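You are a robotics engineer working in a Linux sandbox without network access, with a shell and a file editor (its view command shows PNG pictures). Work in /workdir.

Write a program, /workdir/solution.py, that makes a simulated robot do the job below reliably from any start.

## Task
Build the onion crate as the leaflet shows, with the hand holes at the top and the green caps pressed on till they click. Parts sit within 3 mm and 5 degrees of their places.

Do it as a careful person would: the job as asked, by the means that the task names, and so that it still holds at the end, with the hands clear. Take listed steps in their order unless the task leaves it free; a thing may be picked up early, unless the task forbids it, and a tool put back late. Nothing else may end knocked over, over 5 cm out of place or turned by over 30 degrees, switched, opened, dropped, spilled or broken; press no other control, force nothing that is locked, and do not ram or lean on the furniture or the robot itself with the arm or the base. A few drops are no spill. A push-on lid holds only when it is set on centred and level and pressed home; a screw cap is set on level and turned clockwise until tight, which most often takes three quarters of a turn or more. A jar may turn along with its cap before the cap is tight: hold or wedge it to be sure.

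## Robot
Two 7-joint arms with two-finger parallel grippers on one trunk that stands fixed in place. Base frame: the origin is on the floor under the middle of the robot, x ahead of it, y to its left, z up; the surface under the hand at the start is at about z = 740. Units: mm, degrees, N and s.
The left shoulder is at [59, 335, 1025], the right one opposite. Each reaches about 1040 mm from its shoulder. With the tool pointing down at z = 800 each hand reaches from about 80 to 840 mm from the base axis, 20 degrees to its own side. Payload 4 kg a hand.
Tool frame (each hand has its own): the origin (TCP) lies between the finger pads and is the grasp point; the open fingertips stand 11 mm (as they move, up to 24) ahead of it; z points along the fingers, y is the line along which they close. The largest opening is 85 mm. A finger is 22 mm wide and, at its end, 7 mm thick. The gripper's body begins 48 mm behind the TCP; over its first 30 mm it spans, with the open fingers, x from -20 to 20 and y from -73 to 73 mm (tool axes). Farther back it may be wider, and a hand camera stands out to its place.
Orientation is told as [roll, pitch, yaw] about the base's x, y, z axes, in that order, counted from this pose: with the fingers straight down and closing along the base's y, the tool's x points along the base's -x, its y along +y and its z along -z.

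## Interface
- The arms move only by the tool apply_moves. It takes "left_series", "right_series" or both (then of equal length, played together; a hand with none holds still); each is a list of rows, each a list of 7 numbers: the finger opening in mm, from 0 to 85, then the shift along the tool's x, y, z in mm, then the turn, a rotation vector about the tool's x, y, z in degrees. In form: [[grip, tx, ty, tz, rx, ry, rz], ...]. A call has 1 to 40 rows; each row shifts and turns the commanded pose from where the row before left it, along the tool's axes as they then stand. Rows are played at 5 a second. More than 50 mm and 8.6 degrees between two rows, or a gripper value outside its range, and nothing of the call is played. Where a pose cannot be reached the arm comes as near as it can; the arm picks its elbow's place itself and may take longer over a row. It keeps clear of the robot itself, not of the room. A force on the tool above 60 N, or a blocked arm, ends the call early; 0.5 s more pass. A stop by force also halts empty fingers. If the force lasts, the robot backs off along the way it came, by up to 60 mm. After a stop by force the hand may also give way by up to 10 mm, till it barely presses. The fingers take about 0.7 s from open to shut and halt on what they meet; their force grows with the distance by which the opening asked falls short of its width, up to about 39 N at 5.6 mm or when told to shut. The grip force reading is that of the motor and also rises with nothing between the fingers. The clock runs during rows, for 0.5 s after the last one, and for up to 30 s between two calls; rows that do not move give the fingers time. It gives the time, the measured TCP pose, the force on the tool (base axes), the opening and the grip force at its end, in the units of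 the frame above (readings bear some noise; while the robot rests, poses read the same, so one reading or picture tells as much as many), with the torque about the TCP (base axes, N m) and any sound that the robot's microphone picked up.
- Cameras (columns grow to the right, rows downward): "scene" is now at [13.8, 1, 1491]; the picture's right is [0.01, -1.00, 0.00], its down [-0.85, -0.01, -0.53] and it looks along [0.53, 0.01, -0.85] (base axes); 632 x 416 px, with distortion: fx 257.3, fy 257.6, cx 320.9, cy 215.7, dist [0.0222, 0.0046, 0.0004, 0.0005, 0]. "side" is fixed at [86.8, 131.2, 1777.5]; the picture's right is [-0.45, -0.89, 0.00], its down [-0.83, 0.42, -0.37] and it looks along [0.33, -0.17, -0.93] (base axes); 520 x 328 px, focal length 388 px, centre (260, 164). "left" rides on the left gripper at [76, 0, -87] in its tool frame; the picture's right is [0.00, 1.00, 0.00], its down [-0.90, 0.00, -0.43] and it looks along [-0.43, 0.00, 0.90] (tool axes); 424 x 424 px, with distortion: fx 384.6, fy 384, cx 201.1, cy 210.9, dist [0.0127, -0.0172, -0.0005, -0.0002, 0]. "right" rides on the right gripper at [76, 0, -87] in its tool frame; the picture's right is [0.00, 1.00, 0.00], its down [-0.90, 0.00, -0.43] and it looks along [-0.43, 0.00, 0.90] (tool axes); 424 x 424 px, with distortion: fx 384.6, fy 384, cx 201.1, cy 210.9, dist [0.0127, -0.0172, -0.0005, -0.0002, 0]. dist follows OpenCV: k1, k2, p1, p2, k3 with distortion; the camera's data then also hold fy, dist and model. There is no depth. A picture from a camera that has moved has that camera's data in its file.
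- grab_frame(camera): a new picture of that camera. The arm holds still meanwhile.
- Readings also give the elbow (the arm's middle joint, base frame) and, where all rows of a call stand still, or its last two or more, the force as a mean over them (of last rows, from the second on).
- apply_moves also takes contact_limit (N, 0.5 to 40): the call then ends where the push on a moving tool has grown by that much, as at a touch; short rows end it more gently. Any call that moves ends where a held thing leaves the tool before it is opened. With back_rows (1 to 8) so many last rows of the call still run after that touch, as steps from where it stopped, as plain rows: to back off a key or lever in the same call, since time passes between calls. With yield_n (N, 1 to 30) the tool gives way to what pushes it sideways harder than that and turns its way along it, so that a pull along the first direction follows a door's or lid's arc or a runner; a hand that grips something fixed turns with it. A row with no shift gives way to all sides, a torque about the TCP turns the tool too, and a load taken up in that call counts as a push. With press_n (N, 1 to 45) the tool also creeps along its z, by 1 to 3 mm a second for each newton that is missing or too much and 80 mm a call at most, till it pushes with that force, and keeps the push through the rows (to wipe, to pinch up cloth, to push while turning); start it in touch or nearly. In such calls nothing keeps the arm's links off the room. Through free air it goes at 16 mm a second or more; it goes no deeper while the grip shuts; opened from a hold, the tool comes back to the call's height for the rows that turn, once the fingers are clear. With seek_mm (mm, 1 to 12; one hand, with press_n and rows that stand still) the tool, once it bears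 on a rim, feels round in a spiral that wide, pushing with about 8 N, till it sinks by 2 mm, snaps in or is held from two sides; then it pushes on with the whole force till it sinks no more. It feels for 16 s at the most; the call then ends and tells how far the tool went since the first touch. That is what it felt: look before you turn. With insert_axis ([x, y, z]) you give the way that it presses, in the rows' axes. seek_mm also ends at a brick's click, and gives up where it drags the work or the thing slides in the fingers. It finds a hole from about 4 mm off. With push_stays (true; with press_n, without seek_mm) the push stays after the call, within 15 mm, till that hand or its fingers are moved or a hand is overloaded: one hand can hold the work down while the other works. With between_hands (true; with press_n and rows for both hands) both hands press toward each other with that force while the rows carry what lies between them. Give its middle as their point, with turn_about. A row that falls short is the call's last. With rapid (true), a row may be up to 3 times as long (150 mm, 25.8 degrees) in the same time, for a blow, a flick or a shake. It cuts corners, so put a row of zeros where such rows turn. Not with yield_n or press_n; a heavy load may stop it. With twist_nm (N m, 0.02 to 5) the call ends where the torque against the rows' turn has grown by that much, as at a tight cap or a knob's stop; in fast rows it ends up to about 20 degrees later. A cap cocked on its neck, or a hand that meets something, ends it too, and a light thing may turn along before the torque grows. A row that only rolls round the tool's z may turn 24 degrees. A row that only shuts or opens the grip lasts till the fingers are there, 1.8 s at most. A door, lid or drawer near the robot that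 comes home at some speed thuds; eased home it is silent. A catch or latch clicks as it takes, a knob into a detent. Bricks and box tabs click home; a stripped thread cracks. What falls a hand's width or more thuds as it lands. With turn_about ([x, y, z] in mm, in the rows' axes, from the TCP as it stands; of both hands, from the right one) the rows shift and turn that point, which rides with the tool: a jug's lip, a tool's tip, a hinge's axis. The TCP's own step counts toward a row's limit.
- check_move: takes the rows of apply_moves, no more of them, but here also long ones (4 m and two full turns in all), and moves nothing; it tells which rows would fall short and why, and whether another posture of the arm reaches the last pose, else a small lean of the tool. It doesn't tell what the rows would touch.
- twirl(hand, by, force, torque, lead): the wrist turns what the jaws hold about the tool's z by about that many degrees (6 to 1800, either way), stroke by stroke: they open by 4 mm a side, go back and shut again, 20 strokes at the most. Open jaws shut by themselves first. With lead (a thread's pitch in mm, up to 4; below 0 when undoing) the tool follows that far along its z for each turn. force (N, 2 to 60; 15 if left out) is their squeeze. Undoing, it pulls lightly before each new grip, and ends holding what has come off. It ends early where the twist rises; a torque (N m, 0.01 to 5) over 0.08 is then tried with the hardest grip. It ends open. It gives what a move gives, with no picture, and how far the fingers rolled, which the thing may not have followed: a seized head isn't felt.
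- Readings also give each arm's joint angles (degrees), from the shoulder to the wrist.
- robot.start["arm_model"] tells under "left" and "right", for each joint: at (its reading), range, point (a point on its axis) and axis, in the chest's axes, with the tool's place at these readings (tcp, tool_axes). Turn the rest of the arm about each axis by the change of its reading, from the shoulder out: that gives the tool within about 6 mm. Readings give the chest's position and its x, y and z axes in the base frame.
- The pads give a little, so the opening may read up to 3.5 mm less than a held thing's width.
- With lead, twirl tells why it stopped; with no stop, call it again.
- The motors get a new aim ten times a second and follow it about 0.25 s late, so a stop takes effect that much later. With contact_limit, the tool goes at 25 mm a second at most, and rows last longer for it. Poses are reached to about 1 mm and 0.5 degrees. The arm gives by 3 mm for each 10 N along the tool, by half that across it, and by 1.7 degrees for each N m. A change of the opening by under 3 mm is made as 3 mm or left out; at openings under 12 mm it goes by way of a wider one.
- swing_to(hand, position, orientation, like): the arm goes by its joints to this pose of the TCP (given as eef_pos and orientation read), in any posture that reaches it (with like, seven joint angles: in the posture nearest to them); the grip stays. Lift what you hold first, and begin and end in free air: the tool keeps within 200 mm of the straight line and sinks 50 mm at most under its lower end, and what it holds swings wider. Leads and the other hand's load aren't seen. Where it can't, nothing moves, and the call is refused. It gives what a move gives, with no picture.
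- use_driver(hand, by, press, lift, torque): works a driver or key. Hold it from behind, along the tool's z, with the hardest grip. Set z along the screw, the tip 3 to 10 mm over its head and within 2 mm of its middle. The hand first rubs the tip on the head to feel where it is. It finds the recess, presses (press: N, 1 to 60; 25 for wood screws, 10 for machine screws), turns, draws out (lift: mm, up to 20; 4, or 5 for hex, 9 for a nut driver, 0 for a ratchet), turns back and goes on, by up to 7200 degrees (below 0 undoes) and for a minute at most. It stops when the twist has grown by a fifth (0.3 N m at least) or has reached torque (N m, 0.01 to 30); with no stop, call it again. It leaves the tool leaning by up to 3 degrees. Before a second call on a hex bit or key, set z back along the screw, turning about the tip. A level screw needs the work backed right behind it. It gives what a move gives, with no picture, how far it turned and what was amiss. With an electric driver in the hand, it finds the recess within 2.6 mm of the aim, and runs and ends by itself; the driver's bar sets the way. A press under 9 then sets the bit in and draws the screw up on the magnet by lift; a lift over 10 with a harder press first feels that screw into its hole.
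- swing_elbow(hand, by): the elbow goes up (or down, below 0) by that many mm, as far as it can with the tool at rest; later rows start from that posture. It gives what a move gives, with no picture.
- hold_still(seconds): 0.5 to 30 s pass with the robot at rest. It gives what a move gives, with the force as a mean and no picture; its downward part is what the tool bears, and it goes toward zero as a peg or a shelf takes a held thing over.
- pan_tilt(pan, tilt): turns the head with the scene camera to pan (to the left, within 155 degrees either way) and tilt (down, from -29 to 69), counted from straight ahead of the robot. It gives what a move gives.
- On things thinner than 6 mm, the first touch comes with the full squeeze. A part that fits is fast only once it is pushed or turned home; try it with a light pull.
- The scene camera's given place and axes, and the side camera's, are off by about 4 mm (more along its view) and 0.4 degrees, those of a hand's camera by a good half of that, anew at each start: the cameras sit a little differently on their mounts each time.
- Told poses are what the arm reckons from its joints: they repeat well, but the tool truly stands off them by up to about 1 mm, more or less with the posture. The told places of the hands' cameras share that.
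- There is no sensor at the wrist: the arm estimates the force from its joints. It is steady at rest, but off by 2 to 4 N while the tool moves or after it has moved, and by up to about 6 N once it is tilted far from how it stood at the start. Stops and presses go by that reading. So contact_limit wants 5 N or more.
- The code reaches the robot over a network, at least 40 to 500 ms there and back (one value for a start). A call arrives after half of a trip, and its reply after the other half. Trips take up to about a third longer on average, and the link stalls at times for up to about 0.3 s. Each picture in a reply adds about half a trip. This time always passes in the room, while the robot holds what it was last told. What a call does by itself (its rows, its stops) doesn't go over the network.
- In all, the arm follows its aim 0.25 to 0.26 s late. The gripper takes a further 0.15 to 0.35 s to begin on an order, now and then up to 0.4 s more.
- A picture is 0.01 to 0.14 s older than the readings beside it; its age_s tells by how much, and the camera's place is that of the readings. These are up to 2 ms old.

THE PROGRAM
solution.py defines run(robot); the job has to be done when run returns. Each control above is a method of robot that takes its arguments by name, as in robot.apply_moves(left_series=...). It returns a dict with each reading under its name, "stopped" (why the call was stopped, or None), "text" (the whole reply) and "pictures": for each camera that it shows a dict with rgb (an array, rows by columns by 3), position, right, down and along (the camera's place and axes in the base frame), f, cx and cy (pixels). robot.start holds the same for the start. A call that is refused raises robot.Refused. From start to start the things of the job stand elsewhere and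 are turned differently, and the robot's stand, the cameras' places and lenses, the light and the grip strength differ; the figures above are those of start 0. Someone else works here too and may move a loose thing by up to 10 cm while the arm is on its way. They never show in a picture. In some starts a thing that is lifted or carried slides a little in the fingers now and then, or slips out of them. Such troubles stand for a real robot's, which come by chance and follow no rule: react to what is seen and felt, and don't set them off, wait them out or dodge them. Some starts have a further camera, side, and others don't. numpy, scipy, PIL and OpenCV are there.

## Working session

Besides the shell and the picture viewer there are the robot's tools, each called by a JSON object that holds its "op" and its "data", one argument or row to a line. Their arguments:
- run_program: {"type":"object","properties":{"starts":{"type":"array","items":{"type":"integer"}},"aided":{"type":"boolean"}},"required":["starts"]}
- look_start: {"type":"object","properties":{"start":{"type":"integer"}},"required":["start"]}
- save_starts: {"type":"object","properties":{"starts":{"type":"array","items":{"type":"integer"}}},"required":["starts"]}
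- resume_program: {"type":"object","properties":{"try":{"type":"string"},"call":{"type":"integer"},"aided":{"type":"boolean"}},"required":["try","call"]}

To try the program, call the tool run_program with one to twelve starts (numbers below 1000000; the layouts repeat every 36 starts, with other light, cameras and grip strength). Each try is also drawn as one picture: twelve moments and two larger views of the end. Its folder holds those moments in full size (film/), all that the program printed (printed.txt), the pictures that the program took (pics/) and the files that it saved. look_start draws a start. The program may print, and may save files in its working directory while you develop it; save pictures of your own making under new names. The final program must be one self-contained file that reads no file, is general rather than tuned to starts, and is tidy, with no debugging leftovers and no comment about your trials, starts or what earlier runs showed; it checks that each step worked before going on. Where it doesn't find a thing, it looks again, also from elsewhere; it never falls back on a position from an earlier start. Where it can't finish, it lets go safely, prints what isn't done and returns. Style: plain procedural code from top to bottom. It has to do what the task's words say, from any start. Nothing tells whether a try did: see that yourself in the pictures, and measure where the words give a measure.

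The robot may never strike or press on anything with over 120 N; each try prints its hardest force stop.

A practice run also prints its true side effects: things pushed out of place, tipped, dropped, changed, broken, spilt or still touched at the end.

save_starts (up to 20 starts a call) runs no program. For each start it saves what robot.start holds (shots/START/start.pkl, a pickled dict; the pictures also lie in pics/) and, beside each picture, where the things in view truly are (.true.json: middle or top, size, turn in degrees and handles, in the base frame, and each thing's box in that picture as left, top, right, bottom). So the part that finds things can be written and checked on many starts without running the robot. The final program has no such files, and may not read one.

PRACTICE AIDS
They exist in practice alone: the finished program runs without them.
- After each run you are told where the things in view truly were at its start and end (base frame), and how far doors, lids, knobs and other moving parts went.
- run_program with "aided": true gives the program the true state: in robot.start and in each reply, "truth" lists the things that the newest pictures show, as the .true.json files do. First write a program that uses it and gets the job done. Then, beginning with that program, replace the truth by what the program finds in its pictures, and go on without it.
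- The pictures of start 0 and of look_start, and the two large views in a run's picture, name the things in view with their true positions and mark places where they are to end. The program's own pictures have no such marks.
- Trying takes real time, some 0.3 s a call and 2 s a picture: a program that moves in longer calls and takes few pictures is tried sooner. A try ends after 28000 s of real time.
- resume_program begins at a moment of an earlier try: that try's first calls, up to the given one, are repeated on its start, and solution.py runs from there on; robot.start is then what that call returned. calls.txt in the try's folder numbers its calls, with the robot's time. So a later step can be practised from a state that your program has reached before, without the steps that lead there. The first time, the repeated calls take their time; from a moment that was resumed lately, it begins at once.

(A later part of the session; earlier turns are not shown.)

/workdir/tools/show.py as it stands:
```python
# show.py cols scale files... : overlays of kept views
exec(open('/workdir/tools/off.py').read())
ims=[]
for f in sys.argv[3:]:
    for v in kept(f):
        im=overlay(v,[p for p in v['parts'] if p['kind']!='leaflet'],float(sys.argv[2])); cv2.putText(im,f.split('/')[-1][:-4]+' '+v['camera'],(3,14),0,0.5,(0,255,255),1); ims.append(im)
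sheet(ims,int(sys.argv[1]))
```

{"op": "run_program", "data": {
  "starts": [0,1,2,3,4,5,7,8,9,10],
  "aided": true
}}

```text
start 0: the program ran to its end; ended at 1458 s after 673 calls; force stops 0; side effects: none; picture: runs/014_start0/film.png
truly, at the start (base frame, mm): bottom board middle [535.0, 30.0, 749.0], turned -90.0 degrees; slat middle [360.0, 320.0, 765.0], turned -90.0 degrees; slat middle [398.0, 320.0, 765.0], turned -90.0 degrees; slat middle [436.0, 320.0, 765.0], turned -90.0 degrees; slat middle [474.0, 320.0, 765.0], turned -90.0 degrees; slat middle [512.0, 320.0, 765.0], turned -90.0 degrees; slat middle [550.0, 320.0, 765.0], turned -90.0 degrees; top rail middle [582.0, 320.0, 761.0], turned -90.0 degrees; top rail middle [630.0, 320.0, 761.0], turned -90.0 degrees; corner post middle [446.0, -158.0, 820.0], turned -91.0 degrees; corner post middle [445.0, -222.0, 820.0], turned -91.0 degrees; corner post middle [443.0, -286.0, 820.0], turned -91.0 degrees; corner post middle [442.0, -350.0, 820.0], turned -91.0 degrees; end board middle [524.0, -256.0, 799.0], turned -91.0 degrees; end board middle [589.0, -257.0, 799.0], turned -91.0 degrees; ball cap middle [380.0, -130.0, 759.0], turned -152.0 degrees
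truly, at the end (base frame, mm): bottom board middle [535.0, 30.0, 749.0], turned -90.0 degrees; slat middle [470.0, 31.0, 843.0], turned 90.0 degrees; slat middle [600.0, 30.0, 809.0], turned 90.0 degrees; slat middle [470.0, 31.0, 809.0], turned -90.0 degrees; slat middle [600.0, 30.0, 775.0], turned 90.0 degrees; slat middle [470.0, 31.0, 775.0], turned -90.0 degrees; slat middle [600.0, 30.0, 843.0], turned 90.0 degrees; top rail middle [600.0, 31.0, 866.0], turned 90.0 degrees; top rail middle [470.0, 31.0, 866.0], turned -90.0 degrees; corner post middle [470.0, -74.0, 812.0], turned -1.0 degrees; corner post middle [470.0, 136.0, 812.0], turned -90.0 degrees; corner post middle [600.0, 135.0, 812.0], turned -180.0 degrees; corner post middle [599.0, -75.0, 812.0], turned 90.0 degrees; end board middle [536.0, 136.0, 809.0], turned -180.0 degrees; end board middle [535.0, -74.0, 809.0], turned 0.0 degrees; ball cap middle [600.0, 135.0, 883.0], turned -115.0 degrees
done

start 1: the program ran to its end; ended at 381 s after 208 calls; force stops 0; side effects: none; picture: runs/014_start1/film.png
truly, at the start (base frame, mm): bottom board middle [479.0, 42.0, 749.0], turned -85.0 degrees; slat middle [311.0, 335.0, 765.0], turned -85.0 degrees; slat middle [349.0, 338.0, 765.0], turned -85.0 degrees; slat middle [387.0, 341.0, 765.0], turned -85.0 degrees; slat middle [425.0, 344.0, 765.0], turned -85.0 degrees; slat middle [463.0, 347.0, 765.0], turned -85.0 degrees; slat middle [501.0, 350.0, 765.0], turned -85.0 degrees; top rail middle [533.0, 352.0, 761.0], turned -85.0 degrees; top rail middle [581.0, 356.0, 761.0], turned -85.0 degrees; corner post middle [419.0, -167.0, 820.0], turned -93.0 degrees; corner post middle [416.0, -231.0, 820.0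], turned -93.0 degrees; corner post middle [413.0, -295.0, 820.0], turned -93.0 degrees; corner post middle [410.0, -359.0, 820.0], turned -93.0 degrees; end board middle [495.0, -267.0, 799.0], turned -93.0 degrees; end board middle [560.0, -270.0, 799.0], turned -93.0 degrees; ball cap middle [495.0, -137.0, 759.0], turned -29.0 degrees
truly, at the end (base frame, mm): bottom board middle [479.0, 42.0, 749.0], turned -85.0 degrees; slat middle [311.0, 335.0, 765.0], turned -85.0 degrees; slat middle [349.0, 338.0, 765.0], turned -85.0 degrees; slat middle [387.0, 341.0, 765.0], turned -85.0 degrees; slat middle [425.0, 344.0, 765.0], turned -85.0 degrees; slat middle [463.0, 347.0, 765.0], turned -85.0 degrees; slat middle [501.0, 350.0, 765.0], turned -85.0 degrees; top rail middle [533.0, 352.0, 761.0], turned -85.0 degrees; top rail middle [581.0, 356.0, 761.0], turned -85.0 degrees; corner post middle [553.0, -57.0, 812.0], turned 95.0 degrees; corner post middle [406.0, 141.0, 812.0], turned -85.0 degrees; corner post middle [424.0, -68.0, 812.0], turned 5.0 degrees; corner post middle [535.0, 152.0, 812.0], turned -175.0 degrees; end board middle [489.0, -62.0, 809.0], turned 5.0 degrees; end board middle [623.0, -55.0, 743.0], turned -91.0 degrees; ball cap middle [495.0, -137.0, 759.0], turned -29.0 degrees
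Setback: the end board slipped from the fingers
stopped for a lost part

start 2: the program ran to its end; ended at 1123 s after 635 calls; force stops 0; side effects: none; picture: runs/014_start2/film.png
truly, at the start (base frame, mm): bottom board middle [585.0, -20.0, 749.0], turned -90.0 degrees; slat middle [410.0, 270.0, 765.0], turned -90.0 degrees; slat middle [448.0, 270.0, 765.0], turned -90.0 degrees; slat middle [486.0, 270.0, 765.0], turned -90.0 degrees; slat middle [524.0, 270.0, 765.0], turned -90.0 degrees; slat middle [562.0, 270.0, 765.0], turned -90.0 degrees; slat middle [600.0, 270.0, 765.0], turned -90.0 degrees; top rail middle [632.0, 270.0, 761.0], turned -90.0 degrees; top rail middle [680.0, 270.0, 761.0], turned -90.0 degrees; corner post middle [501.0, -224.0, 820.0], turned -86.0 degrees; corner post middle [505.0, -288.0, 820.0], turned -86.0 degrees; corner post middle [509.0, -352.0, 820.0], turned -86.0 degrees; corner post middle [514.0, -416.0, 820.0], turned -86.0 degrees; end board middle [587.0, -314.0, 799.0], turned -86.0 degrees; end board middle [652.0, -310.0, 799.0], turned -86.0 degrees; ball cap middle [552.0, -191.0, 759.0], turned -104.0 degrees
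truly, at the end (base frame, mm): bottom board middle [552.0, -15.0, 749.0], turned -95.0 degrees; slat middle [488.0, -9.0, 843.0], turned 85.0 degrees; slat middle [617.0, -21.0, 809.0], turned 85.0 degrees; slat middle [488.0, -9.0, 809.0], turned -95.0 degrees; slat middle [617.0, -21.0, 775.0], turned -95.0 degrees; slat middle [488.0, -9.0, 775.0], turned 85.0 degrees; slat middle [617.0, -20.0, 843.0], turned 85.0 degrees; top rail middle [616.0, -21.0, 866.0], turned -95.0 degrees; top rail middle [487.0, -9.0, 866.0], turned -95.0 degrees; corner post middle [626.0, 84.0, 812.0], turned 175.0 degrees; corner post middle [497.0, 95.0, 812.0], turned -95.0 degrees; corner post middle [608.0, -125.0, 812.0], turned 85.0 degrees; corner post middle [478.0, -114.0, 812.0], turned -5.0 degrees; end board middle [562.0, 90.0, 809.0], turned 175.0 degrees; end board middle [543.0, -120.0, 809.0], turned -5.0 degrees; ball cap middle [608.0, -125.0, 883.0], turned -138.0 degrees
done

start 3: the program ran to its end; ended at 1847 s after 772 calls; force stops 0; side effects: none; picture: runs/014_start3/film.png
truly, at the start (base frame, mm): bottom board middle [545.0, 76.0, 749.0], turned -88.0 degrees; slat middle [363.0, 392.0, 765.0], turned -94.0 degrees; slat middle [401.0, 389.0, 765.0], turned -94.0 degrees; slat middle [439.0, 386.0, 765.0], turned -94.0 degrees; slat middle [477.0, 383.0, 765.0], turned -94.0 degrees; slat middle [515.0, 380.0, 765.0], turned -94.0 degrees; slat middle [553.0, 378.0, 765.0], turned -94.0 degrees; top rail middle [585.0, 375.0, 761.0], turned -94.0 degrees; top rail middle [632.0, 372.0, 761.0], turned -94.0 degrees; corner post middle [465.0, -115.0, 820.0], turned -92.0 degrees; corner post middle [463.0, -179.0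, 820.0], turned -92.0 degrees; corner post middle [461.0, -243.0, 820.0], turned -92.0 degrees; corner post middle [458.0, -307.0, 820.0], turned -92.0 degrees; end board middle [542.0, -213.0, 799.0], turned -92.0 degrees; end board middle [607.0, -216.0, 799.0], turned -92.0 degrees; ball cap middle [389.0, -16.0, 752.0], turned 36.0 degrees
truly, at the end (base frame, mm): bottom board middle [544.0, 75.0, 749.0], turned -88.0 degrees; slat middle [479.0, 75.0, 843.0], turned -88.0 degrees; slat middle [609.0, 78.0, 809.0], turned 92.0 degrees; slat middle [480.0, 74.0, 809.0], turned -88.0 degrees; slat middle [609.0, 77.0, 775.0], turned 92.0 degrees; slat middle [479.0, 74.0, 775.0], turned -88.0 degrees; slat middle [609.0, 78.0, 843.0], turned 92.0 degrees; top rail middle [610.0, 78.0, 866.0], turned 92.0 degrees; top rail middle [479.0, 74.0, 866.0], turned -88.0 degrees; corner post middle [476.0, 179.0, 812.0], turned -88.0 degrees; corner post middle [482.0, -31.0, 812.0], turned 1.0 degrees; corner post middle [612.0, -28.0, 812.0], turned 91.0 degrees; corner post middle [606.0, 182.0, 812.0], turned -178.0 degrees; end board middle [542.0, 181.0, 809.0], turned 1.0 degrees; end board middle [547.0, -30.0, 809.0], turned 2.0 degrees; ball cap middle [520.0, -104.0, 760.0], turned 121.0 degrees
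Setback: no cap could be taken
Setback: no cap could be taken
Setback: no cap could be taken
Setback: no cap could be taken
Setback: no cap could be taken
Setback: no cap could be taken
failed cap

start 4: the program ran to its end; ended at 300 s after 170 calls; force stops 0; side effects: none; picture: runs/014_start4/film.png
truly, at the start (base frame, mm): bottom board middle [524.0, 17.0, 749.0], turned -93.0 degrees; slat middle [310.0, 320.0, 765.0], turned -90.0 degrees; slat middle [348.0, 320.0, 765.0], turned -90.0 degrees; slat middle [386.0, 320.0, 765.0], turned -90.0 degrees; slat middle [424.0, 320.0, 765.0], turned -90.0 degrees; slat middle [462.0, 320.0, 765.0], turned -90.0 degrees; slat middle [500.0, 320.0, 765.0], turned -90.0 degrees; top rail middle [532.0, 320.0, 761.0], turned -90.0 degrees; top rail middle [580.0, 320.0, 761.0], turned -90.0 degrees; corner post middle [408.0, -178.0, 820.0], turned -89.0 degrees; corner post middle [410.0, -242.0, 820.0], turned -89.0 degrees; corner post middle [411.0, -306.0, 820.0], turned -89.0 degrees; corner post middle [413.0, -370.0, 820.0], turned -89.0 degrees; end board middle [490.0, -273.0, 799.0], turned -89.0 degrees; end board middle [555.0, -271.0, 799.0], turned -89.0 degrees; ball cap middle [294.0, -198.0, 759.0], turned -172.0 degrees
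truly, at the end (base frame, mm): bottom board middle [524.0, 17.0, 749.0], turned -93.0 degrees; slat middle [310.0, 320.0, 765.0], turned -90.0 degrees; slat middle [348.0, 320.0, 765.0], turned -90.0 degrees; slat middle [386.0, 320.0, 765.0], turned -90.0 degrees; slat middle [424.0, 320.0, 765.0], turned -90.0 degrees; slat middle [462.0, 320.0, 765.0], turned -90.0 degrees; slat middle [500.0, 320.0, 765.0], turned -90.0 degrees; top rail middle [532.0, 320.0, 761.0], turned -90.0 degrees; top rail middle [580.0, 320.0, 761.0], turned -90.0 degrees; corner post middle [639.0, -92.0, 752.0], turned 16.0 degrees; corner post middle [465.0, 126.0, 812.0], turned -93.0 degrees; corner post middle [583.0, -92.0, 812.0], turned 87.0 degrees; corner post middle [453.0, -84.0, 812.0], turned -3.0 degrees; end board middle [490.0, -273.0, 799.0], turned -89.0 degrees; end board middle [555.0, -271.0, 799.0], turned -89.0 degrees; ball cap middle [294.0, -198.0, 759.0], turned -172.0 degrees
Setback: the post slipped from the fingers
stopped for a lost part

start 5: the program ran to its end; ended at 1502 s after 749 calls; force stops 0; side effects: none; picture: runs/014_start5/film.png
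truly, at the start (base frame, mm): bottom board middle [524.0, 79.0, 749.0], turned -84.0 degrees; slat middle [311.0, 373.0, 765.0], turned -89.0 degrees; slat middle [349.0, 373.0, 765.0], turned -89.0 degrees; slat middle [387.0, 374.0, 765.0], turned -89.0 degrees; slat middle [425.0, 374.0, 765.0], turned -89.0 degrees; slat middle [463.0, 375.0, 765.0], turned -89.0 degrees; slat middle [501.0, 375.0, 765.0], turned -89.0 degrees; top rail middle [533.0, 375.0, 761.0], turned -89.0 degrees; top rail middle [581.0, 376.0, 761.0], turned -89.0 degrees; corner post middle [407.0, -121.0, 820.0], turned -93.0 degrees; corner post middle [404.0, -184.0, 820.0], turned -93.0 degrees; corner post middle [401.0, -248.0, 820.0], turned -93.0 degrees; corner post middle [397.0, -312.0, 820.0], turned -93.0 degrees; end board middle [482.0, -220.0, 799.0], turned -93.0 degrees; end board middle [547.0, -224.0, 799.0], turned -93.0 degrees; ball cap middle [285.0, -123.0, 759.0], turned 141.0 degrees
truly, at the end (base frame, mm): bottom board middle [524.0, 79.0, 749.0], turned -84.0 degrees; slat middle [589.0, 87.0, 843.0], turned 96.0 degrees; slat middle [459.0, 73.0, 843.0], turned 96.0 degrees; slat middle [459.0, 73.0, 809.0], turned -84.0 degrees; slat middle [589.0, 86.0, 775.0], turned 96.0 degrees; slat middle [459.0, 72.0, 775.0], turned -84.0 degrees; slat middle [589.0, 87.0, 809.0], turned 96.0 degrees; top rail middle [589.0, 86.0, 866.0], turned 96.0 degrees; top rail middle [460.0, 72.0, 866.0], turned -84.0 degrees; corner post middle [448.0, 177.0, 812.0], turned -84.0 degrees; corner post middle [600.0, -18.0, 812.0], turned 96.0 degrees; corner post middle [471.0, -32.0, 812.0], turned 6.0 degrees; corner post middle [577.0, 191.0, 812.0], turned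 -174.0 degrees; end board middle [536.0, -25.0, 809.0], turned 6.0 degrees; end board middle [513.0, 184.0, 809.0], turned -174.0 degrees; ball cap middle [448.0, 177.0, 883.0], turned -133.0 degrees
Setback: the cap is not where it was
Setback: the cap slipped from the fingers
Setback: no cap could be taken
Setback: no cap could be taken
Setback: no cap could be taken
Setback: no cap could be taken
Setback: no cap could be taken
failed cap

start 7: the program ran to its end; ended at 498 s after 252 calls; force stops 0; side effects: none; picture: runs/014_start7/film.png
truly, at the start (base frame, mm): bottom board middle [532.0, -19.0, 749.0], turned -84.0 degrees; slat middle [361.0, 274.0, 765.0], turned -88.0 degrees; slat middle [399.0, 276.0, 765.0], turned -88.0 degrees; slat middle [437.0, 277.0, 765.0], turned -88.0 degrees; slat middle [475.0, 279.0, 765.0], turned -88.0 degrees; slat middle [513.0, 280.0, 765.0], turned -88.0 degrees; slat middle [551.0, 282.0, 765.0], turned -88.0 degrees; top rail middle [583.0, 283.0, 761.0], turned -88.0 degrees; top rail middle [631.0, 285.0, 761.0], turned -88.0 degrees; corner post middle [460.0, -214.0, 820.0], turned -90.0 degrees; corner post middle [460.0, -278.0, 820.0], turned -90.0 degrees; corner post middle [460.0, -342.0, 820.0], turned -90.0 degrees; corner post middle [460.0, -406.0, 820.0], turned -90.0 degrees; end board middle [540.0, -310.0, 799.0], turned -90.0 degrees; end board middle [605.0, -310.0, 799.0], turned -90.0 degrees; ball cap middle [403.0, -206.0, 759.0], turned -37.0 degrees
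truly, at the end (base frame, mm): bottom board middle [531.0, -20.0, 749.0], turned -85.0 degrees; slat middle [361.0, 274.0, 765.0], turned -88.0 degrees; slat middle [399.0, 276.0, 765.0], turned -88.0 degrees; slat middle [437.0, 277.0, 765.0], turned -88.0 degrees; slat middle [475.0, 279.0, 765.0], turned -88.0 degrees; slat middle [513.0, 280.0, 765.0], turned -88.0 degrees; slat middle [551.0, 282.0, 765.0], turned -88.0 degrees; top rail middle [583.0, 283.0, 761.0], turned -88.0 degrees; top rail middle [631.0, 285.0, 761.0], turned -88.0 degrees; corner post middle [457.0, 78.0, 812.0], turned -85.0 degrees; corner post middle [460.0, -278.0, 820.0], turned -90.0 degrees; corner post middle [465.0, -347.0, 820.0], turned -90.0 degrees; corner post middle [476.0, -131.0, 812.0], turned 5.0 degrees; end board middle [540.0, -310.0, 799.0], turned -90.0 degrees; end board middle [605.0, -310.0, 799.0], turned -90.0 degrees; ball cap middle [403.0, -206.0, 759.0], turned -37.0 degrees
Setback: the post would not go in
stopped for a lost part

start 8: the program ran to its end; ended at 1098 s after 623 calls; force stops 0; side effects: none; picture: runs/014_start8/film.png
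truly, at the start (base frame, mm): bottom board middle [518.0, 54.0, 749.0], turned -163.0 degrees; slat middle [360.0, 370.0, 765.0], turned -90.0 degrees; slat middle [398.0, 370.0, 765.0], turned -90.0 degrees; slat middle [436.0, 370.0, 765.0], turned -90.0 degrees; slat middle [474.0, 370.0, 765.0], turned -90.0 degrees; slat middle [512.0, 370.0, 765.0], turned -90.0 degrees; slat middle [550.0, 370.0, 765.0], turned -90.0 degrees; top rail middle [582.0, 370.0, 761.0], turned -90.0 degrees; top rail middle [630.0, 370.0, 761.0], turned -90.0 degrees; corner post middle [442.0, -128.0, 820.0], turned -88.0 degrees; corner post middle [444.0, -192.0, 820.0], turned -88.0 degrees; corner post middle [446.0, -256.0, 820.0], turned -88.0 degrees; corner post middle [448.0, -320.0, 820.0], turned -88.0 degrees; end board middle [525.0, -221.0, 799.0], turned -88.0 degrees; end board middle [590.0, -219.0, 799.0], turned -88.0 degrees; ball cap middle [495.0, -134.0, 759.0], turned 21.0 degrees
truly, at the end (base frame, mm): bottom board middle [517.0, 52.0, 749.0], turned -163.0 degrees; slat middle [499.0, 114.0, 843.0], turned -163.0 degrees; slat middle [536.0, -10.0, 809.0], turned -163.0 degrees; slat middle [499.0, 114.0, 809.0], turned -163.0 degrees; slat middle [536.0, -10.0, 775.0], turned -163.0 degrees; slat middle [498.0, 114.0, 775.0], turned -163.0 degrees; slat middle [536.0, -10.0, 843.0], turned -163.0 degrees; top rail middle [498.0, 114.0, 866.0], turned -163.0 degrees; top rail middle [536.0, -10.0, 866.0], turned -163.0 degrees; corner post middle [397.0, 84.0, 812.0], turned -73.0 degrees; corner post middle [435.0, -41.0, 812.0], turned 17.0 degrees; corner post middle [598.0, 145.0, 812.0], turned -163.0 degrees; corner post middle [636.0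, 21.0, 812.0], turned 107.0 degrees; end board middle [416.0, 21.0, 809.0], turned -73.0 degrees; end board middle [617.0, 82.0, 809.0], turned -73.0 degrees; ball cap middle [598.0, 145.0, 883.0], turned -110.0 degrees
Setback: the hand did not get to the slat
done

start 9: the program ran to its end; ended at 1377 s after 710 calls; force stops 0; side effects: none; picture: runs/014_start9/film.png
truly, at the start (base frame, mm): bottom board middle [503.0, 133.0, 749.0], turned -85.0 degrees; slat middle [310.0, 420.0, 765.0], turned -90.0 degrees; slat middle [348.0, 420.0, 765.0], turned -90.0 degrees; slat middle [386.0, 420.0, 765.0], turned -90.0 degrees; slat middle [424.0, 420.0, 765.0], turned -90.0 degrees; slat middle [462.0, 420.0, 765.0], turned -90.0 degrees; slat middle [500.0, 420.0, 765.0], turned -90.0 degrees; top rail middle [532.0, 420.0, 761.0], turned -90.0 degrees; top rail middle [580.0, 420.0, 761.0], turned -90.0 degrees; corner post middle [410.0, -64.0, 820.0], turned -90.0 degrees; corner post middle [410.0, -128.0, 820.0], turned -90.0 degrees; corner post middle [410.0, -192.0, 820.0], turned -90.0 degrees; corner post middle [410.0, -256.0, 820.0], turned -90.0 degrees; end board middle [490.0, -160.0, 799.0], turned -90.0 degrees; end board middle [555.0, -160.0, 799.0], turned -90.0 degrees; ball cap middle [291.0, -49.0, 759.0], turned 80.0 degrees
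truly, at the end (base frame, mm): bottom board middle [503.0, 133.0, 749.0], turned -85.0 degrees; slat middle [568.0, 140.0, 843.0], turned -85.0 degrees; slat middle [439.0, 129.0, 843.0], turned 95.0 degrees; slat middle [439.0, 129.0, 809.0], turned -85.0 degrees; slat middle [568.0, 139.0, 775.0], turned 95.0 degrees; slat middle [439.0, 128.0, 775.0], turned -85.0 degrees; slat middle [568.0, 140.0, 809.0], turned 95.0 degrees; top rail middle [438.0, 128.0, 866.0], turned -85.0 degrees; top rail middle [568.0, 139.0, 866.0], turned 95.0 degrees; corner post middle [447.0, 23.0, 812.0], turned 5.0 degrees; corner post middle [430.0, 233.0, 812.0], turned -85.0 degrees; corner post middle [560.0, 244.0, 812.0], turned -175.0 degrees; corner post middle [577.0, 34.0, 812.0], turned 95.0 degrees; end board middle [495.0, 238.0, 809.0], turned -175.0 degrees; end board middle [512.0, 29.0, 809.0], turned 5.0 degrees; ball cap middle [560.0, 244.0, 883.0], turned -38.0 degrees
Setback: the hand did not get to the slat
Setback: the hand did not get to the cap
Setback: the cap is not where it was
done

start 10: the program ran to its end; ended at 1227 s after 611 calls; force stops 0; side effects: none; picture: runs/014_start10/film.png
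truly, at the start (base frame, mm): bottom board middle [677.0, -16.0, 749.0], turned -84.0 degrees; slat middle [460.0, 270.0, 765.0], turned -90.0 degrees; slat middle [498.0, 270.0, 765.0], turned -90.0 degrees; slat middle [536.0, 270.0, 765.0], turned -90.0 degrees; slat middle [574.0, 270.0, 765.0], turned -90.0 degrees; slat middle [612.0, 270.0, 765.0], turned -90.0 degrees; slat middle [650.0, 270.0, 765.0], turned -90.0 degrees; top rail middle [682.0, 270.0, 761.0], turned -90.0 degrees; top rail middle [730.0, 270.0, 761.0], turned -90.0 degrees; corner post middle [555.0, -218.0, 820.0], turned -92.0 degrees; corner post middle [553.0, -282.0, 820.0], turned -92.0 degrees; corner post middle [550.0, -345.0, 820.0], turned -92.0 degrees; corner post middle [547.0, -409.0, 820.0], turned -92.0 degrees; end board middle [631.0, -317.0, 799.0], turned -92.0 degrees; end board middle [696.0, -319.0, 799.0], turned -92.0 degrees; ball cap middle [511.0, -174.0, 759.0], turned 37.0 degrees
truly, at the end (base frame, mm): bottom board middle [559.0, -21.0, 749.0], turned -89.0 degrees; slat middle [494.0, -22.0, 843.0], turned -89.0 degrees; slat middle [495.0, -23.0, 775.0], turned 91.0 degrees; slat middle [625.0, -19.0, 809.0], turned -88.0 degrees; slat middle [494.0, -22.0, 809.0], turned -89.0 degrees; slat middle [624.0, -19.0, 775.0], turned -89.0 degrees; slat middle [624.0, -19.0, 843.0], turned 92.0 degrees; top rail middle [494.0, -22.0, 866.0], turned -89.0 degrees; top rail middle [624.0, -19.0, 866.0], turned -89.0 degrees; corner post middle [492.0, 83.0, 812.0], turned -89.0 degrees; corner post middle [627.0, -124.0, 812.0], turned 91.0 degrees; corner post middle [497.0, -127.0, 812.0], turned 1.0 degrees; corner post middle [622.0, 86.0, 812.0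], turned -179.0 degrees; end board middle [562.0, -126.0, 809.0], turned 1.0 degrees; end board middle [557.0, 84.0, 809.0], turned -179.0 degrees; ball cap middle [511.0, -174.0, 759.0], turned 37.0 degrees
Setback: no cap could be taken
Setback: no cap could be taken
Setback: no cap could be taken
Setback: no cap could be taken
Setback: no cap could be taken
Setback: no cap could be taken
failed cap
```

```bash
cd /workdir; for s in 0 1 2 3 4 5 7 8 9 10; do echo "== $s"; ls -l --time-style=+%H:%M runs/014_start$s/ | grep -E "k001|log.txt" | awk '{printf "%s %s  ", $6,$7}'; echo; grep -E "SETBACK|STOP|NEW|resync|home|LOST|feel|then" runs/014_start$s/log.txt | grep -v -E "heard snap|^ +[0-9]\.[0-9] +home|^ +1[0-9]\.[0-9] +home" | cut -c1-170 | head -12; done
```

```text
== 0
11:08 k001_cal_right.pkl  11:57 log.txt  
 185.3    resync right [ 0.55 -1.83 -5.01 -0.14  0.05  0.19]
 198.1    resync left [-2.5  3.2  3.7  0.3  0.5 -0.4]
 200.4    home left [-47.1, 12.3, -22.5, 87.3, 4.8, 81.5, 114.5]
 308.0    resync right [ 3.27 -1.31 -4.04 -0.43  0.26  0.27]
 426.1 then 1.98 102.31
 471.6   feel 13.1, 1321.0]
 471.6 then 12.27 69.28
 498.2    NEW right hand out of reach, approached as far as the arm can row 3 (row 3: joint 4 at its end (1 is at the shoulder); short by 2.0 mm and 5.0 degrees)
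 499.8    resync right [ 0.44 -1.09  0.42  0.09 -4.68 -0.1 ]
 793.3    resync left [-1.12  1.72 -5.68 -0.84  0.17 -0.3 ]
 988.5    resync left [ 2.86 -3.4  -2.7   0.54 -0.16 -0.07]
1152.2    resync right [ 0.9  -1.55 -5.04  1.12 -0.71  0.15]
== 1
11:06 k001_cal_right.pkl  11:20 log.txt  
 200.2    resync right [ 0.9   0.97 -5.34 -0.16  0.13  0.29]
 263.5    resync right [-2.23 -2.09 -4.06  0.43  0.1  -0.28]
 343.8    NEW heard thud
 343.8    STOP stopped in row 36 (right hand): the held thing left the tool; the commanded pose is now the measured one
 343.8 SETBACK the end board slipped from the fingers
 360.9    resync right [ 2.2  7.1 -3.7  0.3 -0.2 -0.2]
 363.1    home right [-26.9, 10.8, 2.9, 88.0, -0.3, 81.3, 120.0]
 366.9 LOST end board [484.43 101.62 970.16] [{'name': 'end board', 'centre': [623.0, -55.0, 743.0], 'size': [117.0, 7.0, 102.0], 'yaw': -91.0, 'tilt': 90, 'foot_top_z': 
== 2
11:08 k001_cal_right.pkl  11:48 log.txt  
 185.9    resync right [-0.61  0.01 -5.7   0.22 -0.04  0.03]
 251.4    resync right [ 2.12 -0.41 -4.72  0.08 -0.1   0.1 ]
 396.3    resync right [-2.65  1.64 -4.2  -0.02 -0.14  0.15]
 415.7    NEW left hand out of reach, approached as far as the arm can row 1 (row 1: joint 6, 7 at its end (1 is at the shoulder); short by 14.0 mm and 6.0 degrees)
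 417.1    resync left [  7.3  -37.86 -99.73   8.96 -31.67 -28.63]
 417.8    NEW left hand out of reach, approached as far as the arm can row 1 (row 1: joint 6, 7 at its end (1 is at the shoulder); short by 10.0 mm and 8.0 degrees)
 419.2    resync left [ 257.6  -123.5    54.7    42.2    12.03  145.38]
 426.4    home left [-49.2, 12.5, -25.0, 87.2, 5.2, 81.6, 113.9]
 516.5    resync left [ 0.47 -0.09 -6.15  0.17 -0.14 -0.13]
 609.5    resync left [-0.99  2.8  -5.47 -0.77 -0.23  0.4 ]
 703.2    resync left [-1.01  2.92 -3.98 -0.03  0.14 -0.01]
 789.7    resync left [ 1.4  -1.04 -6.69  0.48  0.4   0.18]
== 3
11:07 k001_cal_right.pkl  12:17 log.txt  
 240.7    resync right [ 2.    3.1  -4.21 -0.27  0.65  0.2 ]
 291.0 then 1.4 -1.78
 360.4    resync right [-0.76 -1.81 -4.77 -0.33  0.03 -0.08]
 573.6    resync left [-3.36  2.72 -2.69  0.21  0.72  0.44]
 659.8    resync left [ 2.74 -2.75 -3.38  0.58 -0.01  0.25]
 794.5    resync left [-0.85  3.88 -5.32 -0.62  0.12 -0.02]
 889.8    resync left [-1.46  2.59 -5.85 -0.2  -0.1   0.23]
 901.5    resync right [-3.33  3.71 -5.2  -0.3  -0.5  -0.9 ]
1124.0    resync right [-5.71  2.94  2.12  0.67 -1.08  0.28]
1399.9    resync right [ 0.73  2.85  4.27 -0.07 -1.    0.58]
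1648.1 SETBACK no cap could be taken
1658.3    home right [-28.0, 10.8, 1.6, 88.2, -0.3, 81.1, 119.8]
== 4
11:09 k001_cal_right.pkl  11:19 log.txt  
 253.5 then 1.01 14.72
 259.8    NEW heard thud
 259.8    STOP stopped in row 7 (right hand): the held thing left the tool; the commanded pose is now the measured one
 259.8 SETBACK the post slipped from the fingers
 278.9    resync right [-1.1  -1.3   7.6  -0.7   1.    0.11]
 282.3    home right [-28.8, 10.9, 0.6, 87.8, 0.0, 81.5, 119.3]
 286.4 LOST post [ 538.38  -65.19 1007.26] [{'name': 'corner post', 'centre': [639.0, -92.0, 752.0], 'size': [24.0, 24.0, 140.0], 'yaw': 16.0, 'tilt': 90, 'foot_top_z': [
== 5
11:07 k001_cal_right.pkl  12:22 log.txt  
 205.2    resync right [ 2.22 -0.89 -6.64 -0.15  0.15  0.26]
 264.8    resync right [-0.85  1.67 -4.67  0.58  0.3   0.29]
 368.2    resync right [-2.61  1.16 -6.16 -0.1   0.11  0.05]
 504.1    resync left [ 1.83  1.97 -5.46 -0.25  0.   -0.67]
 722.9    resync left [-0.64  3.62 -3.45 -0.66  0.48  0.11]
 831.5 SETBACK the cap is not where it was
 892.2 then 1.86 9.41
 902.9    home right [-28.4, 10.7, 1.4, 88.3, -0.5, 80.9, 120.1]
 984.1 then 1.19 0.89
 991.0    resync right [ 0.75 -1.39 -7.61  0.38  0.73 -0.08]
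1012.0    resync right [ 4.89 -0.15  1.83  0.13  1.21 -0.18]
1105.6    home left [-48.3, 12.5, -24.0, 87.1, 4.9, 81.6, 114.0]
== 7
11:07 k001_cal_right.pkl  11:27 log.txt  
 236.4 then 2.07 12.38
 282.1 then 3.34 12.92
 322.9 then 0.89 12.4
 383.6   feel  24.0
 383.6 then 16.09 20.12
 403.4    resync right [ 0.56  0.66  5.38 -0.74  0.55 -0.08]
 447.3 then 1.09 9.22
 447.3 SETBACK the post would not go in
 482.4 LOST post [ 460.95 -343.42  820.  ] [{'name': 'corner post', 'centre': [465.0, -347.0, 820.0], 'size': [24.0, 24.0, 140.0], 'yaw': -90.0, 'tilt': 10, 'foot_top_z':
== 8
11:08 k001_cal_right.pkl  11:47 log.txt  
 155.6    resync right [ 1.98  0.87 -6.05 -0.04 -0.01 -0.  ]
 246.2 then 0.69 14.0
 287.0    resync right [ 4.65 -0.1  -3.53  0.17  0.33  0.54]
 343.4    NEW right hand out of reach, approached as far as the arm can row 9 (row 9: joint 6 at its end (1 is at the shoulder); short by 0.0 mm and 6.0 degrees)
 344.8    resync right [  -5.2    -0.88   -1.03  -58.08    0.44 -100.18]
 575.0    resync left [-1.36 -4.3   2.42 -0.03 -0.3  -0.7 ]
 575.0 SETBACK the hand did not get to the slat
 588.7    home left [-49.5, 12.6, -25.4, 87.2, 5.3, 81.5, 113.8]
 705.2    resync left [-2.38 -0.23 -5.99 -0.   -0.03  0.13]
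 793.4    resync left [-0.08 -2.35 -6.04 -0.01 -0.03  0.03]
 985.1    resync right [-1.7  -1.83 -5.3   0.1  -0.1   0.56]
 993.1    home right [-27.5, 11.0, 2.3, 87.9, -0.4, 81.4, 120.0]
== 9
11:08 k001_cal_right.pkl  11:54 log.txt  
 198.0    resync right [ 0.32 -0.9  -5.47 -0.    0.45  0.01]
 393.6    resync right [ 3.16 -1.26 -5.63 -0.18  0.48 -0.28]
 613.7    resync left [ 1.75 -4.95 -2.28  0.19  0.2   0.39]
 613.7 SETBACK the hand did not get to the slat
 736.6    resync left [-1.38 -0.56 -5.58  0.18 -0.17  0.22]
 788.4    resync left [ 0.92 -3.29 -4.24  0.79  0.34  0.18]
 972.0    resync right [-2.43 -3.76  3.53  0.7  -0.5   0.  ]
 972.0 SETBACK the hand did not get to the cap
1059.8    resync right [-2.25  0.22  5.44  0.59 -1.    0.39]
1204.5    resync right [ 2.26  0.96 -4.71 -0.32  0.62 -0.39]
1240.4 SETBACK the cap is not where it was
1246.9    NEW left hand out of reach, approached as far as the arm can row 13 (row 13: joint 5, 7 at its end (1 is at the shoulder); short by 4.0 mm and 5.0 degrees)
== 10
11:09 k001_cal_right.pkl  12:02 log.txt  
 131.3    resync right [ 3.27  0.37 -4.99  0.15  0.57  0.75]
 255.6    resync right [ 1.81  3.32 -5.15  0.46 -0.1  -0.53]
 261.2    home right [-27.6, 10.7, 2.1, 88.2, -0.3, 81.1, 119.8]
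 410.9    resync right [-4.22  2.43 -5.77 -0.   -0.1   0.4 ]
 522.1    resync left [ 0.25 -2.63 -5.4   0.3  -0.35 -0.35]
 602.9    resync left [ 2.49 -2.3  -6.13  0.61 -0.02 -0.09]
 844.8    resync right [ 4.45 -0.05 -3.55  0.28  0.53 -0.35]
 864.9    resync right [ 4.57  0.45  2.22 -0.08  1.27  0.15]
1011.6 SETBACK no cap could be taken
1066.3 SETBACK no cap could be taken
1105.7 SETBACK no cap could be taken
1145.1 SETBACK no cap could be taken
```

```bash
cd /workdir && awk '$1>=190 && $1<=450' runs/014_start7/log.txt | grep -v -E "crate" | cut -c1-175 | head -60
```

```text
 195.1 gripped True 24.0 [-0.8, 0.9, -1.0]
 202.8   held [ 3.96  0.27 -2.32  1.01 -1.35  0.72] f 0.65 263 (array([ 0.03, -2.88,  2.21]), 95.0, 0)
 202.8   off [  4.96   2.98 156.82   0.79  -1.5    1.  ] 6.41
 214.3   held [-3.59 -0.41  3.   -0.64  1.58 -0.25] f 0.92 216 (array([-1.78,  1.83, -0.49]), 94.0, 2)
 214.3   off [-5.73 -1.19  2.51 -0.48  1.48 -0.72] 6.38
 219.3   held [ 5.51  1.2  -5.48 -0.17 -0.73 -0.31] f 0.72 244 (array([ 0.35, -4.19,  5.53]), 95.0, 0)
 219.3   off [ 6.62  1.4  -5.53 -0.09 -0.69 -0.14] 6.96
 224.2   held [-0.05  0.1   0.1  -0.03 -0.11 -0.07] f 0.66 270 (array([ 0.19, -4.02,  4.93]), 95.0, 0)
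 224.2   off [ 1.14  0.05  0.08 -0.1  -0.3  -0.22] 1.25
 229.6   held [-0.12 -0.03  0.07 -0.08  0.14 -0.01] f 0.72 254 (array([ 0.38, -3.87,  4.9 ]), 95.0, 1)
 229.6   off [-0.84 -0.45  0.1  -0.04  0.37 -0.26] 1.09
 233.9   push 22.88 8 stopped [-0.3  0.  -9. ] [-0.5, -0.6, -0.7]
 233.9 down short 10.88
 236.4   push 18.88 18 stopped [ 0.5  0.4 -0.8] [-0.4, -0.3, -1.1]
 236.4   held [-0.41  0.32  2.24  0.    0.48 -0.07] f 0.65 266 (array([ 0.43, -3.36,  3.51]), 95.0, 2)
 236.4 then 2.07 12.38
 253.4   held [-0.69 -0.32 -0.51 -0.15 -1.46  0.76] f 0.7 254 (array([ 0.02, -3.55,  2.78]), 95.0, 0)
 253.4   off [  0.2    0.48 158.25  -0.27  -1.61   0.66] 3.53
 265.0   held [-3.96 -1.3   3.26  0.22  1.86  0.1 ] f 0.92 215 (array([-1.83,  1.26, -0.36]), 95.0, 2)
 265.0   off [-5.84 -1.58  2.39  0.1   1.76  0.16] 6.53
 269.9   held [ 4.5   1.69 -3.55 -0.81 -2.06 -0.79] f 0.64 275 (array([-0.13, -3.92,  3.29]), 94.0, 0)
 269.9   off [ 7.81  1.08 -3.25 -0.43 -2.1  -0.86] 8.57
 274.9   held [ 0.32  0.15 -0.27 -0.04 -0.2  -0.17] f 0.66 266 (array([ 0.46, -4.75,  3.16]), 95.0, 2)
 274.9   off [ 0.51 -0.09 -0.16 -0.26  0.01 -0.17] 0.72
 279.5   push 22.6 8 stopped [ 0.4  0.1 -7.3] [-2.1, 0.6, -0.8]
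 279.5 down short 12.3
 282.1   push 20.3 18 stopped [ 0.4  1.2 -0.6] [-2.4, 0.4, 0.7]
 282.1   held [-0.11 -0.05  1.31  0.46  2.15 -0.16] f 0.65 268 (array([ 0.56, -2.79,  3.32]), 95.0, 4)
 282.1 then 3.34 12.92
 292.0    check left 7 row 2, 3, 4, 5 (row 2: joint 6 at its end (1 is at the shoulder); short by 14.0 mm and 14.0 degrees; another p
 292.0    check left 8 row 2, 3, 4, 5, 6, 7 (row 2: joint 6 at its end (1 is at the shoulder); short by 16.0 mm and 16.0 degrees; ano
 292.0    check left 8 row 2, 3, 4, 5, 6, 7, 8 (row 2: joint 6 at its end (1 is at the shoulder); short by 14.0 mm and 14.0 degrees; 
 292.0    check left 9 row 2, 3, 4, 5, 6, 7, 8 (row 2: joint 6 at its end (1 is at the shoulder); short by 13.0 mm and 15.0 degrees; 
 292.0    check left 8 row 2, 3, 4, 5, 6 (row 2: joint 6 at its end (1 is at the shoulder); short by 20.0 mm and 18.0 degrees; anothe
 292.0    check left 8 row 2, 3, 4, 5, 6, 7 (row 2: joint 6 at its end (1 is at the shoulder); short by 13.0 mm and 17.0 degrees; ano
 292.0    check left 8 row 2, 3, 4, 5, 6, 7 (row 2: joint 6 at its end (1 is at the shoulder); short by 17.0 mm and 19.0 degrees; ano
 292.0    check left 9 row 2, 3, 4, 5, 6, 7, 8, 9 (row 2: joint 6 at its end (1 is at the shoulder); short by 10.0 mm and 11.0 degree
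 299.9   held [-1.52 -0.74 -6.38  0.09 -3.1   0.22] f 0.69 276 (array([ 0.68, -3.23,  2.35]), 96.0, 2)
 299.9   off [  2.77   0.79 151.73   0.13  -3.14   0.33] 4.11
 311.3   held [ 0.    0.91 -0.25 -0.43 -0.75  0.09] f 0.65 286 (array([ 0.7 , -3.75,  3.51]), 96.0, 1)
 311.3   off [ 1.18  0.14 -0.5  -0.51 -0.92  0.05] 1.5
 315.9   held [-0.38  0.15  0.48 -0.07  0.11  0.04] f 0.65 284 (array([ 1.41, -2.53,  2.9 ]), 96.0, 1)
 315.9   off [ 0.48 -0.37  0.1  -0.51 -0.3   0.16] 0.79
 320.4   push 22.97 8 stopped [ 0.1 -0.2 -7.4] [-1.6, -0.7, -2.3]
 320.4 down short 12.57
 322.9   push 20.57 18 stopped [ 0.8  0.5 -0.3] [-2.0, 0.0, -3.0]
 322.9   held [ 0.48  0.09  0.3   0.29  0.81 -0.12] f 0.65 274 (array([ 0.96, -2.76,  3.43]), 95.0, 2)
 322.9 then 0.89 12.4
 339.8   held [-0.65  0.24  1.32 -0.29 -0.58  0.1 ] f 0.57 296 (array([ 0.92, -2.98,  2.25]), 96.0, 2)
 339.8   off [  0.57   2.13 157.75  -0.42  -0.72   0.46] 3.23
 351.5   held [ 0.4  -0.22 -1.22  0.48  1.21  0.12] f 0.64 281 (array([ 1.17, -2.29,  3.67]), 95.0, 2)
 351.5   off [-1.1  -0.11 -0.66  0.61  0.95 -0.04] 1.73
 356.6   held [-0.09  0.06  0.09  0.07  0.14  0.07] f 0.66 278 (array([ 0.88, -2.8 ,  3.54]), 95.0, 2)
 356.6   off [-0.04 -0.25 -0.53  0.21  0.65  0.13] 1.55
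 361.8   held [ 0.12  0.18 -0.13 -0.08 -0.08 -0.08] f 0.65 284 (array([ 0.66, -1.95,  2.83]), 95.0, 1)
 361.8   off [-0.33 -0.25  0.17  0.12  0.07 -0.42] 0.63
 366.2   push 22.91 8 stopped [-0.9  0.3 -6.9] [-1.7, 0.2, -2.3]
 366.2 down short 13.01
 383.6   feel  24.0
 383.6   held [-4.89 -0.73  7.65  0.9   5.93  0.26] f 0.54 251 (array([ 0.63,  5.56, -3.04]), 95.0, 4)
```

```bash
cd /workdir && awk '$1>=395 && $1<=530' runs/014_start0/log.txt | cut -c1-175 | head -60
```

```text
 404.5   crate [-0.3  -0.01  0.05] 0.9 243 [ 0.04  0.57 -0.04]
 404.5   held [ 0.64 -0.64 -0.8  -0.02  0.53 -1.33] f 0.8 215 (array([-1.79,  1.11,  0.6 ]), 180.0, 1)
 404.5   off [ 1.45 -0.69 53.4  -0.04  0.76 -1.48] 3.59
 413.3   crate [-0.2  -0.3  -0.05] 0.87 218 [ 0.32  0.66 -0.09]
 413.3   held [ 0.09  0.03 -0.12 -0.03  0.38  0.05] f 0.79 226 (array([-0.99,  0.29,  0.33]), -179.0, 0)
 413.3   off [-1.09 -0.21 -0.32 -0.06  0.65  0.13] 1.15
 420.1   crate [-0.06  0.02  0.04] 0.89 219 [ 0.38  0.64 -0.09]
 420.1   held [-0.2   0.01  0.08  0.02 -0.07  0.07] f 0.82 219 (array([-1.  ,  0.94,  0.85]), -179.0, 0)
 420.1   off [-0.59  0.03  0.15 -0.05  0.1   0.19] 0.65
 426.1   push 110.25 8 stopped [ 0.9  0.  -6.4] [-0.9, 2.5, 2.1]
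 426.1 down short 100.85
 426.1   crate [-0.08  0.06  0.03] 0.88 213 [ 0.47  0.65 -0.37]
 426.1   held [ 0.14  0.03  0.23 -0.02 -0.85 -0.04] f 0.82 218 (array([-1.47,  0.51,  0.78]), -179.0, 2)
 426.1 then 1.98 102.31
 441.7   crate [0.5  0.07 0.1 ] 0.88 228 [ 0.    0.55 -0.24]
 441.7   held [-0.2   0.07 -3.64  0.08  0.59  0.18] f 0.82 215 (array([-0.91,  0.03, -0.05]), -179.0, 1)
 441.7   off [-0.45  1.49 51.06  0.16  0.97  0.14] 1.86
 449.8   crate [-0.06 -0.17 -0.05] 0.91 224 [ 0.3   0.66 -0.15]
 449.8   held [ 0.42  0.08  0.42 -0.04  0.56  0.04] f 0.87 226 (array([-1.56,  0.55,  0.5 ]), -179.0, 0)
 449.8   off [-0.41 -0.62 -0.5  -0.41  0.56  0.24] 0.96
 456.2   crate [-0.17  0.02 -0.  ] 0.9 219 [ 0.41  0.77 -0.24]
 456.2   held [ 0.13 -0.02 -0.14 -0.    0.   -0.03] f 0.85 220 (array([-1.  , -0.08,  0.73]), -179.0, 0)
 456.2   off [0.38 0.17 0.27 0.09 0.07 0.25] 0.58
 462.1   push 110.34 8 stopped [ 0.4 -0.1 -6.1] [-2.5, 1.4, 2.4]
 462.1 down short 101.24
 471.6   feel 13.1, 1321.0]
 471.6   crate [ 0.05 -0.38 -0.02] 0.53 203 [ 0.4  -0.01  0.07]
 471.6 then 12.27 69.28
 482.5 board [ 1.64 -0.05  0.   -0.   -0.    0.04] 0.86 153.85 [535.    29.35 758.    -0.    -0.   -90.24]
 492.0   crate [-1.09  0.23 -0.09] 0.9 353 [0.03 0.67 0.12]
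 492.0   held [ -6.38   0.41  -1.81  -0.11 -20.09   0.62] f 0.83 226 (array([-0.66, -0.47, -0.37]), -179.0, 20)
 492.0   off [ 21.08  -0.77  61.4    0.15 -19.86   0.4 ] 24.61
 498.2    NEW right hand out of reach, approached as far as the arm can row 3 (row 3: joint 4 at its end (1 is at the shoulder); short by 2.0 mm and 5.0 degrees)
 499.8    resync right [ 0.44 -1.09  0.42  0.09 -4.68 -0.1 ]
 503.2   crate [-0.15 -0.25 -0.01] 0.9 389 [ 0.2   0.64 -0.08]
 503.2   held [-0.06  0.22 -0.34 -0.17 -0.08  0.28] f 0.91 194 (array([-0.65,  0.08, -0.36]), -179.0, 0)
 503.2   off [-0.96  0.86  0.36 -0.04 -0.07  0.59] 1.9
 509.0   crate [-0.45  0.14  0.1 ] 0.9 376 [ 0.45  0.55 -0.5 ]
 509.0   held [ 0.06  0.16 -0.04  0.06 -0.14  0.13] f 0.89 197 (array([-0.41, -0.73, -0.4 ]), -180.0, 0)
 509.0   off [-0.04  0.16  0.4   0.   -0.17  0.13] 0.44
 518.1   push 110.57 8 - [  -0.2    0.1 -107.5] [-0.5, -0.7, 7.5]
 518.1 down short 0.07
 520.5   push 11.2 14 stopped [ 0.  -0.1  0. ] [-1.4, 0.7, 2.9]
 526.6   crate [ 0.51 -0.26 -0.05] 0.9 377 [ 0.23  0.72 -0.51]
 526.6 placed [-0.34  0.07 -0.66 -0.09  0.26 -0.11] 0.96 0.38 -0.39  (array([-1.31, -0.21,  0.66]), 180.0, 0)
 526.6 WAY left slat 0.22 room (4.1, 0) grasp [15.  0. 28.] [-0.    0.01] rolls -69 -38
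```

```bash
cd /workdir && ls runs/014_start7/k0{1,2}*.pkl | xargs -n1 basename | head -14 | tr '\n' ' '; f=$(ls runs/014_start7/k*held_post.pkl | sed -n '7,10p'); python3 tools/show.py 4 1.1 $f
```

```text
k010_held_post.pkl k011_held_post.pkl k012_held_post.pkl k013_held_post.pkl k014_placed_post.pkl k015_take_post.pkl k016_held_post.pkl k017_held_post.pkl k018_held_post.pkl k019_held_post.pkl k020_held_post.pkl k021_held_post.pkl k022_held_post.pkl k023_held_post.pkl xargs: basename: terminated by signal 13
```

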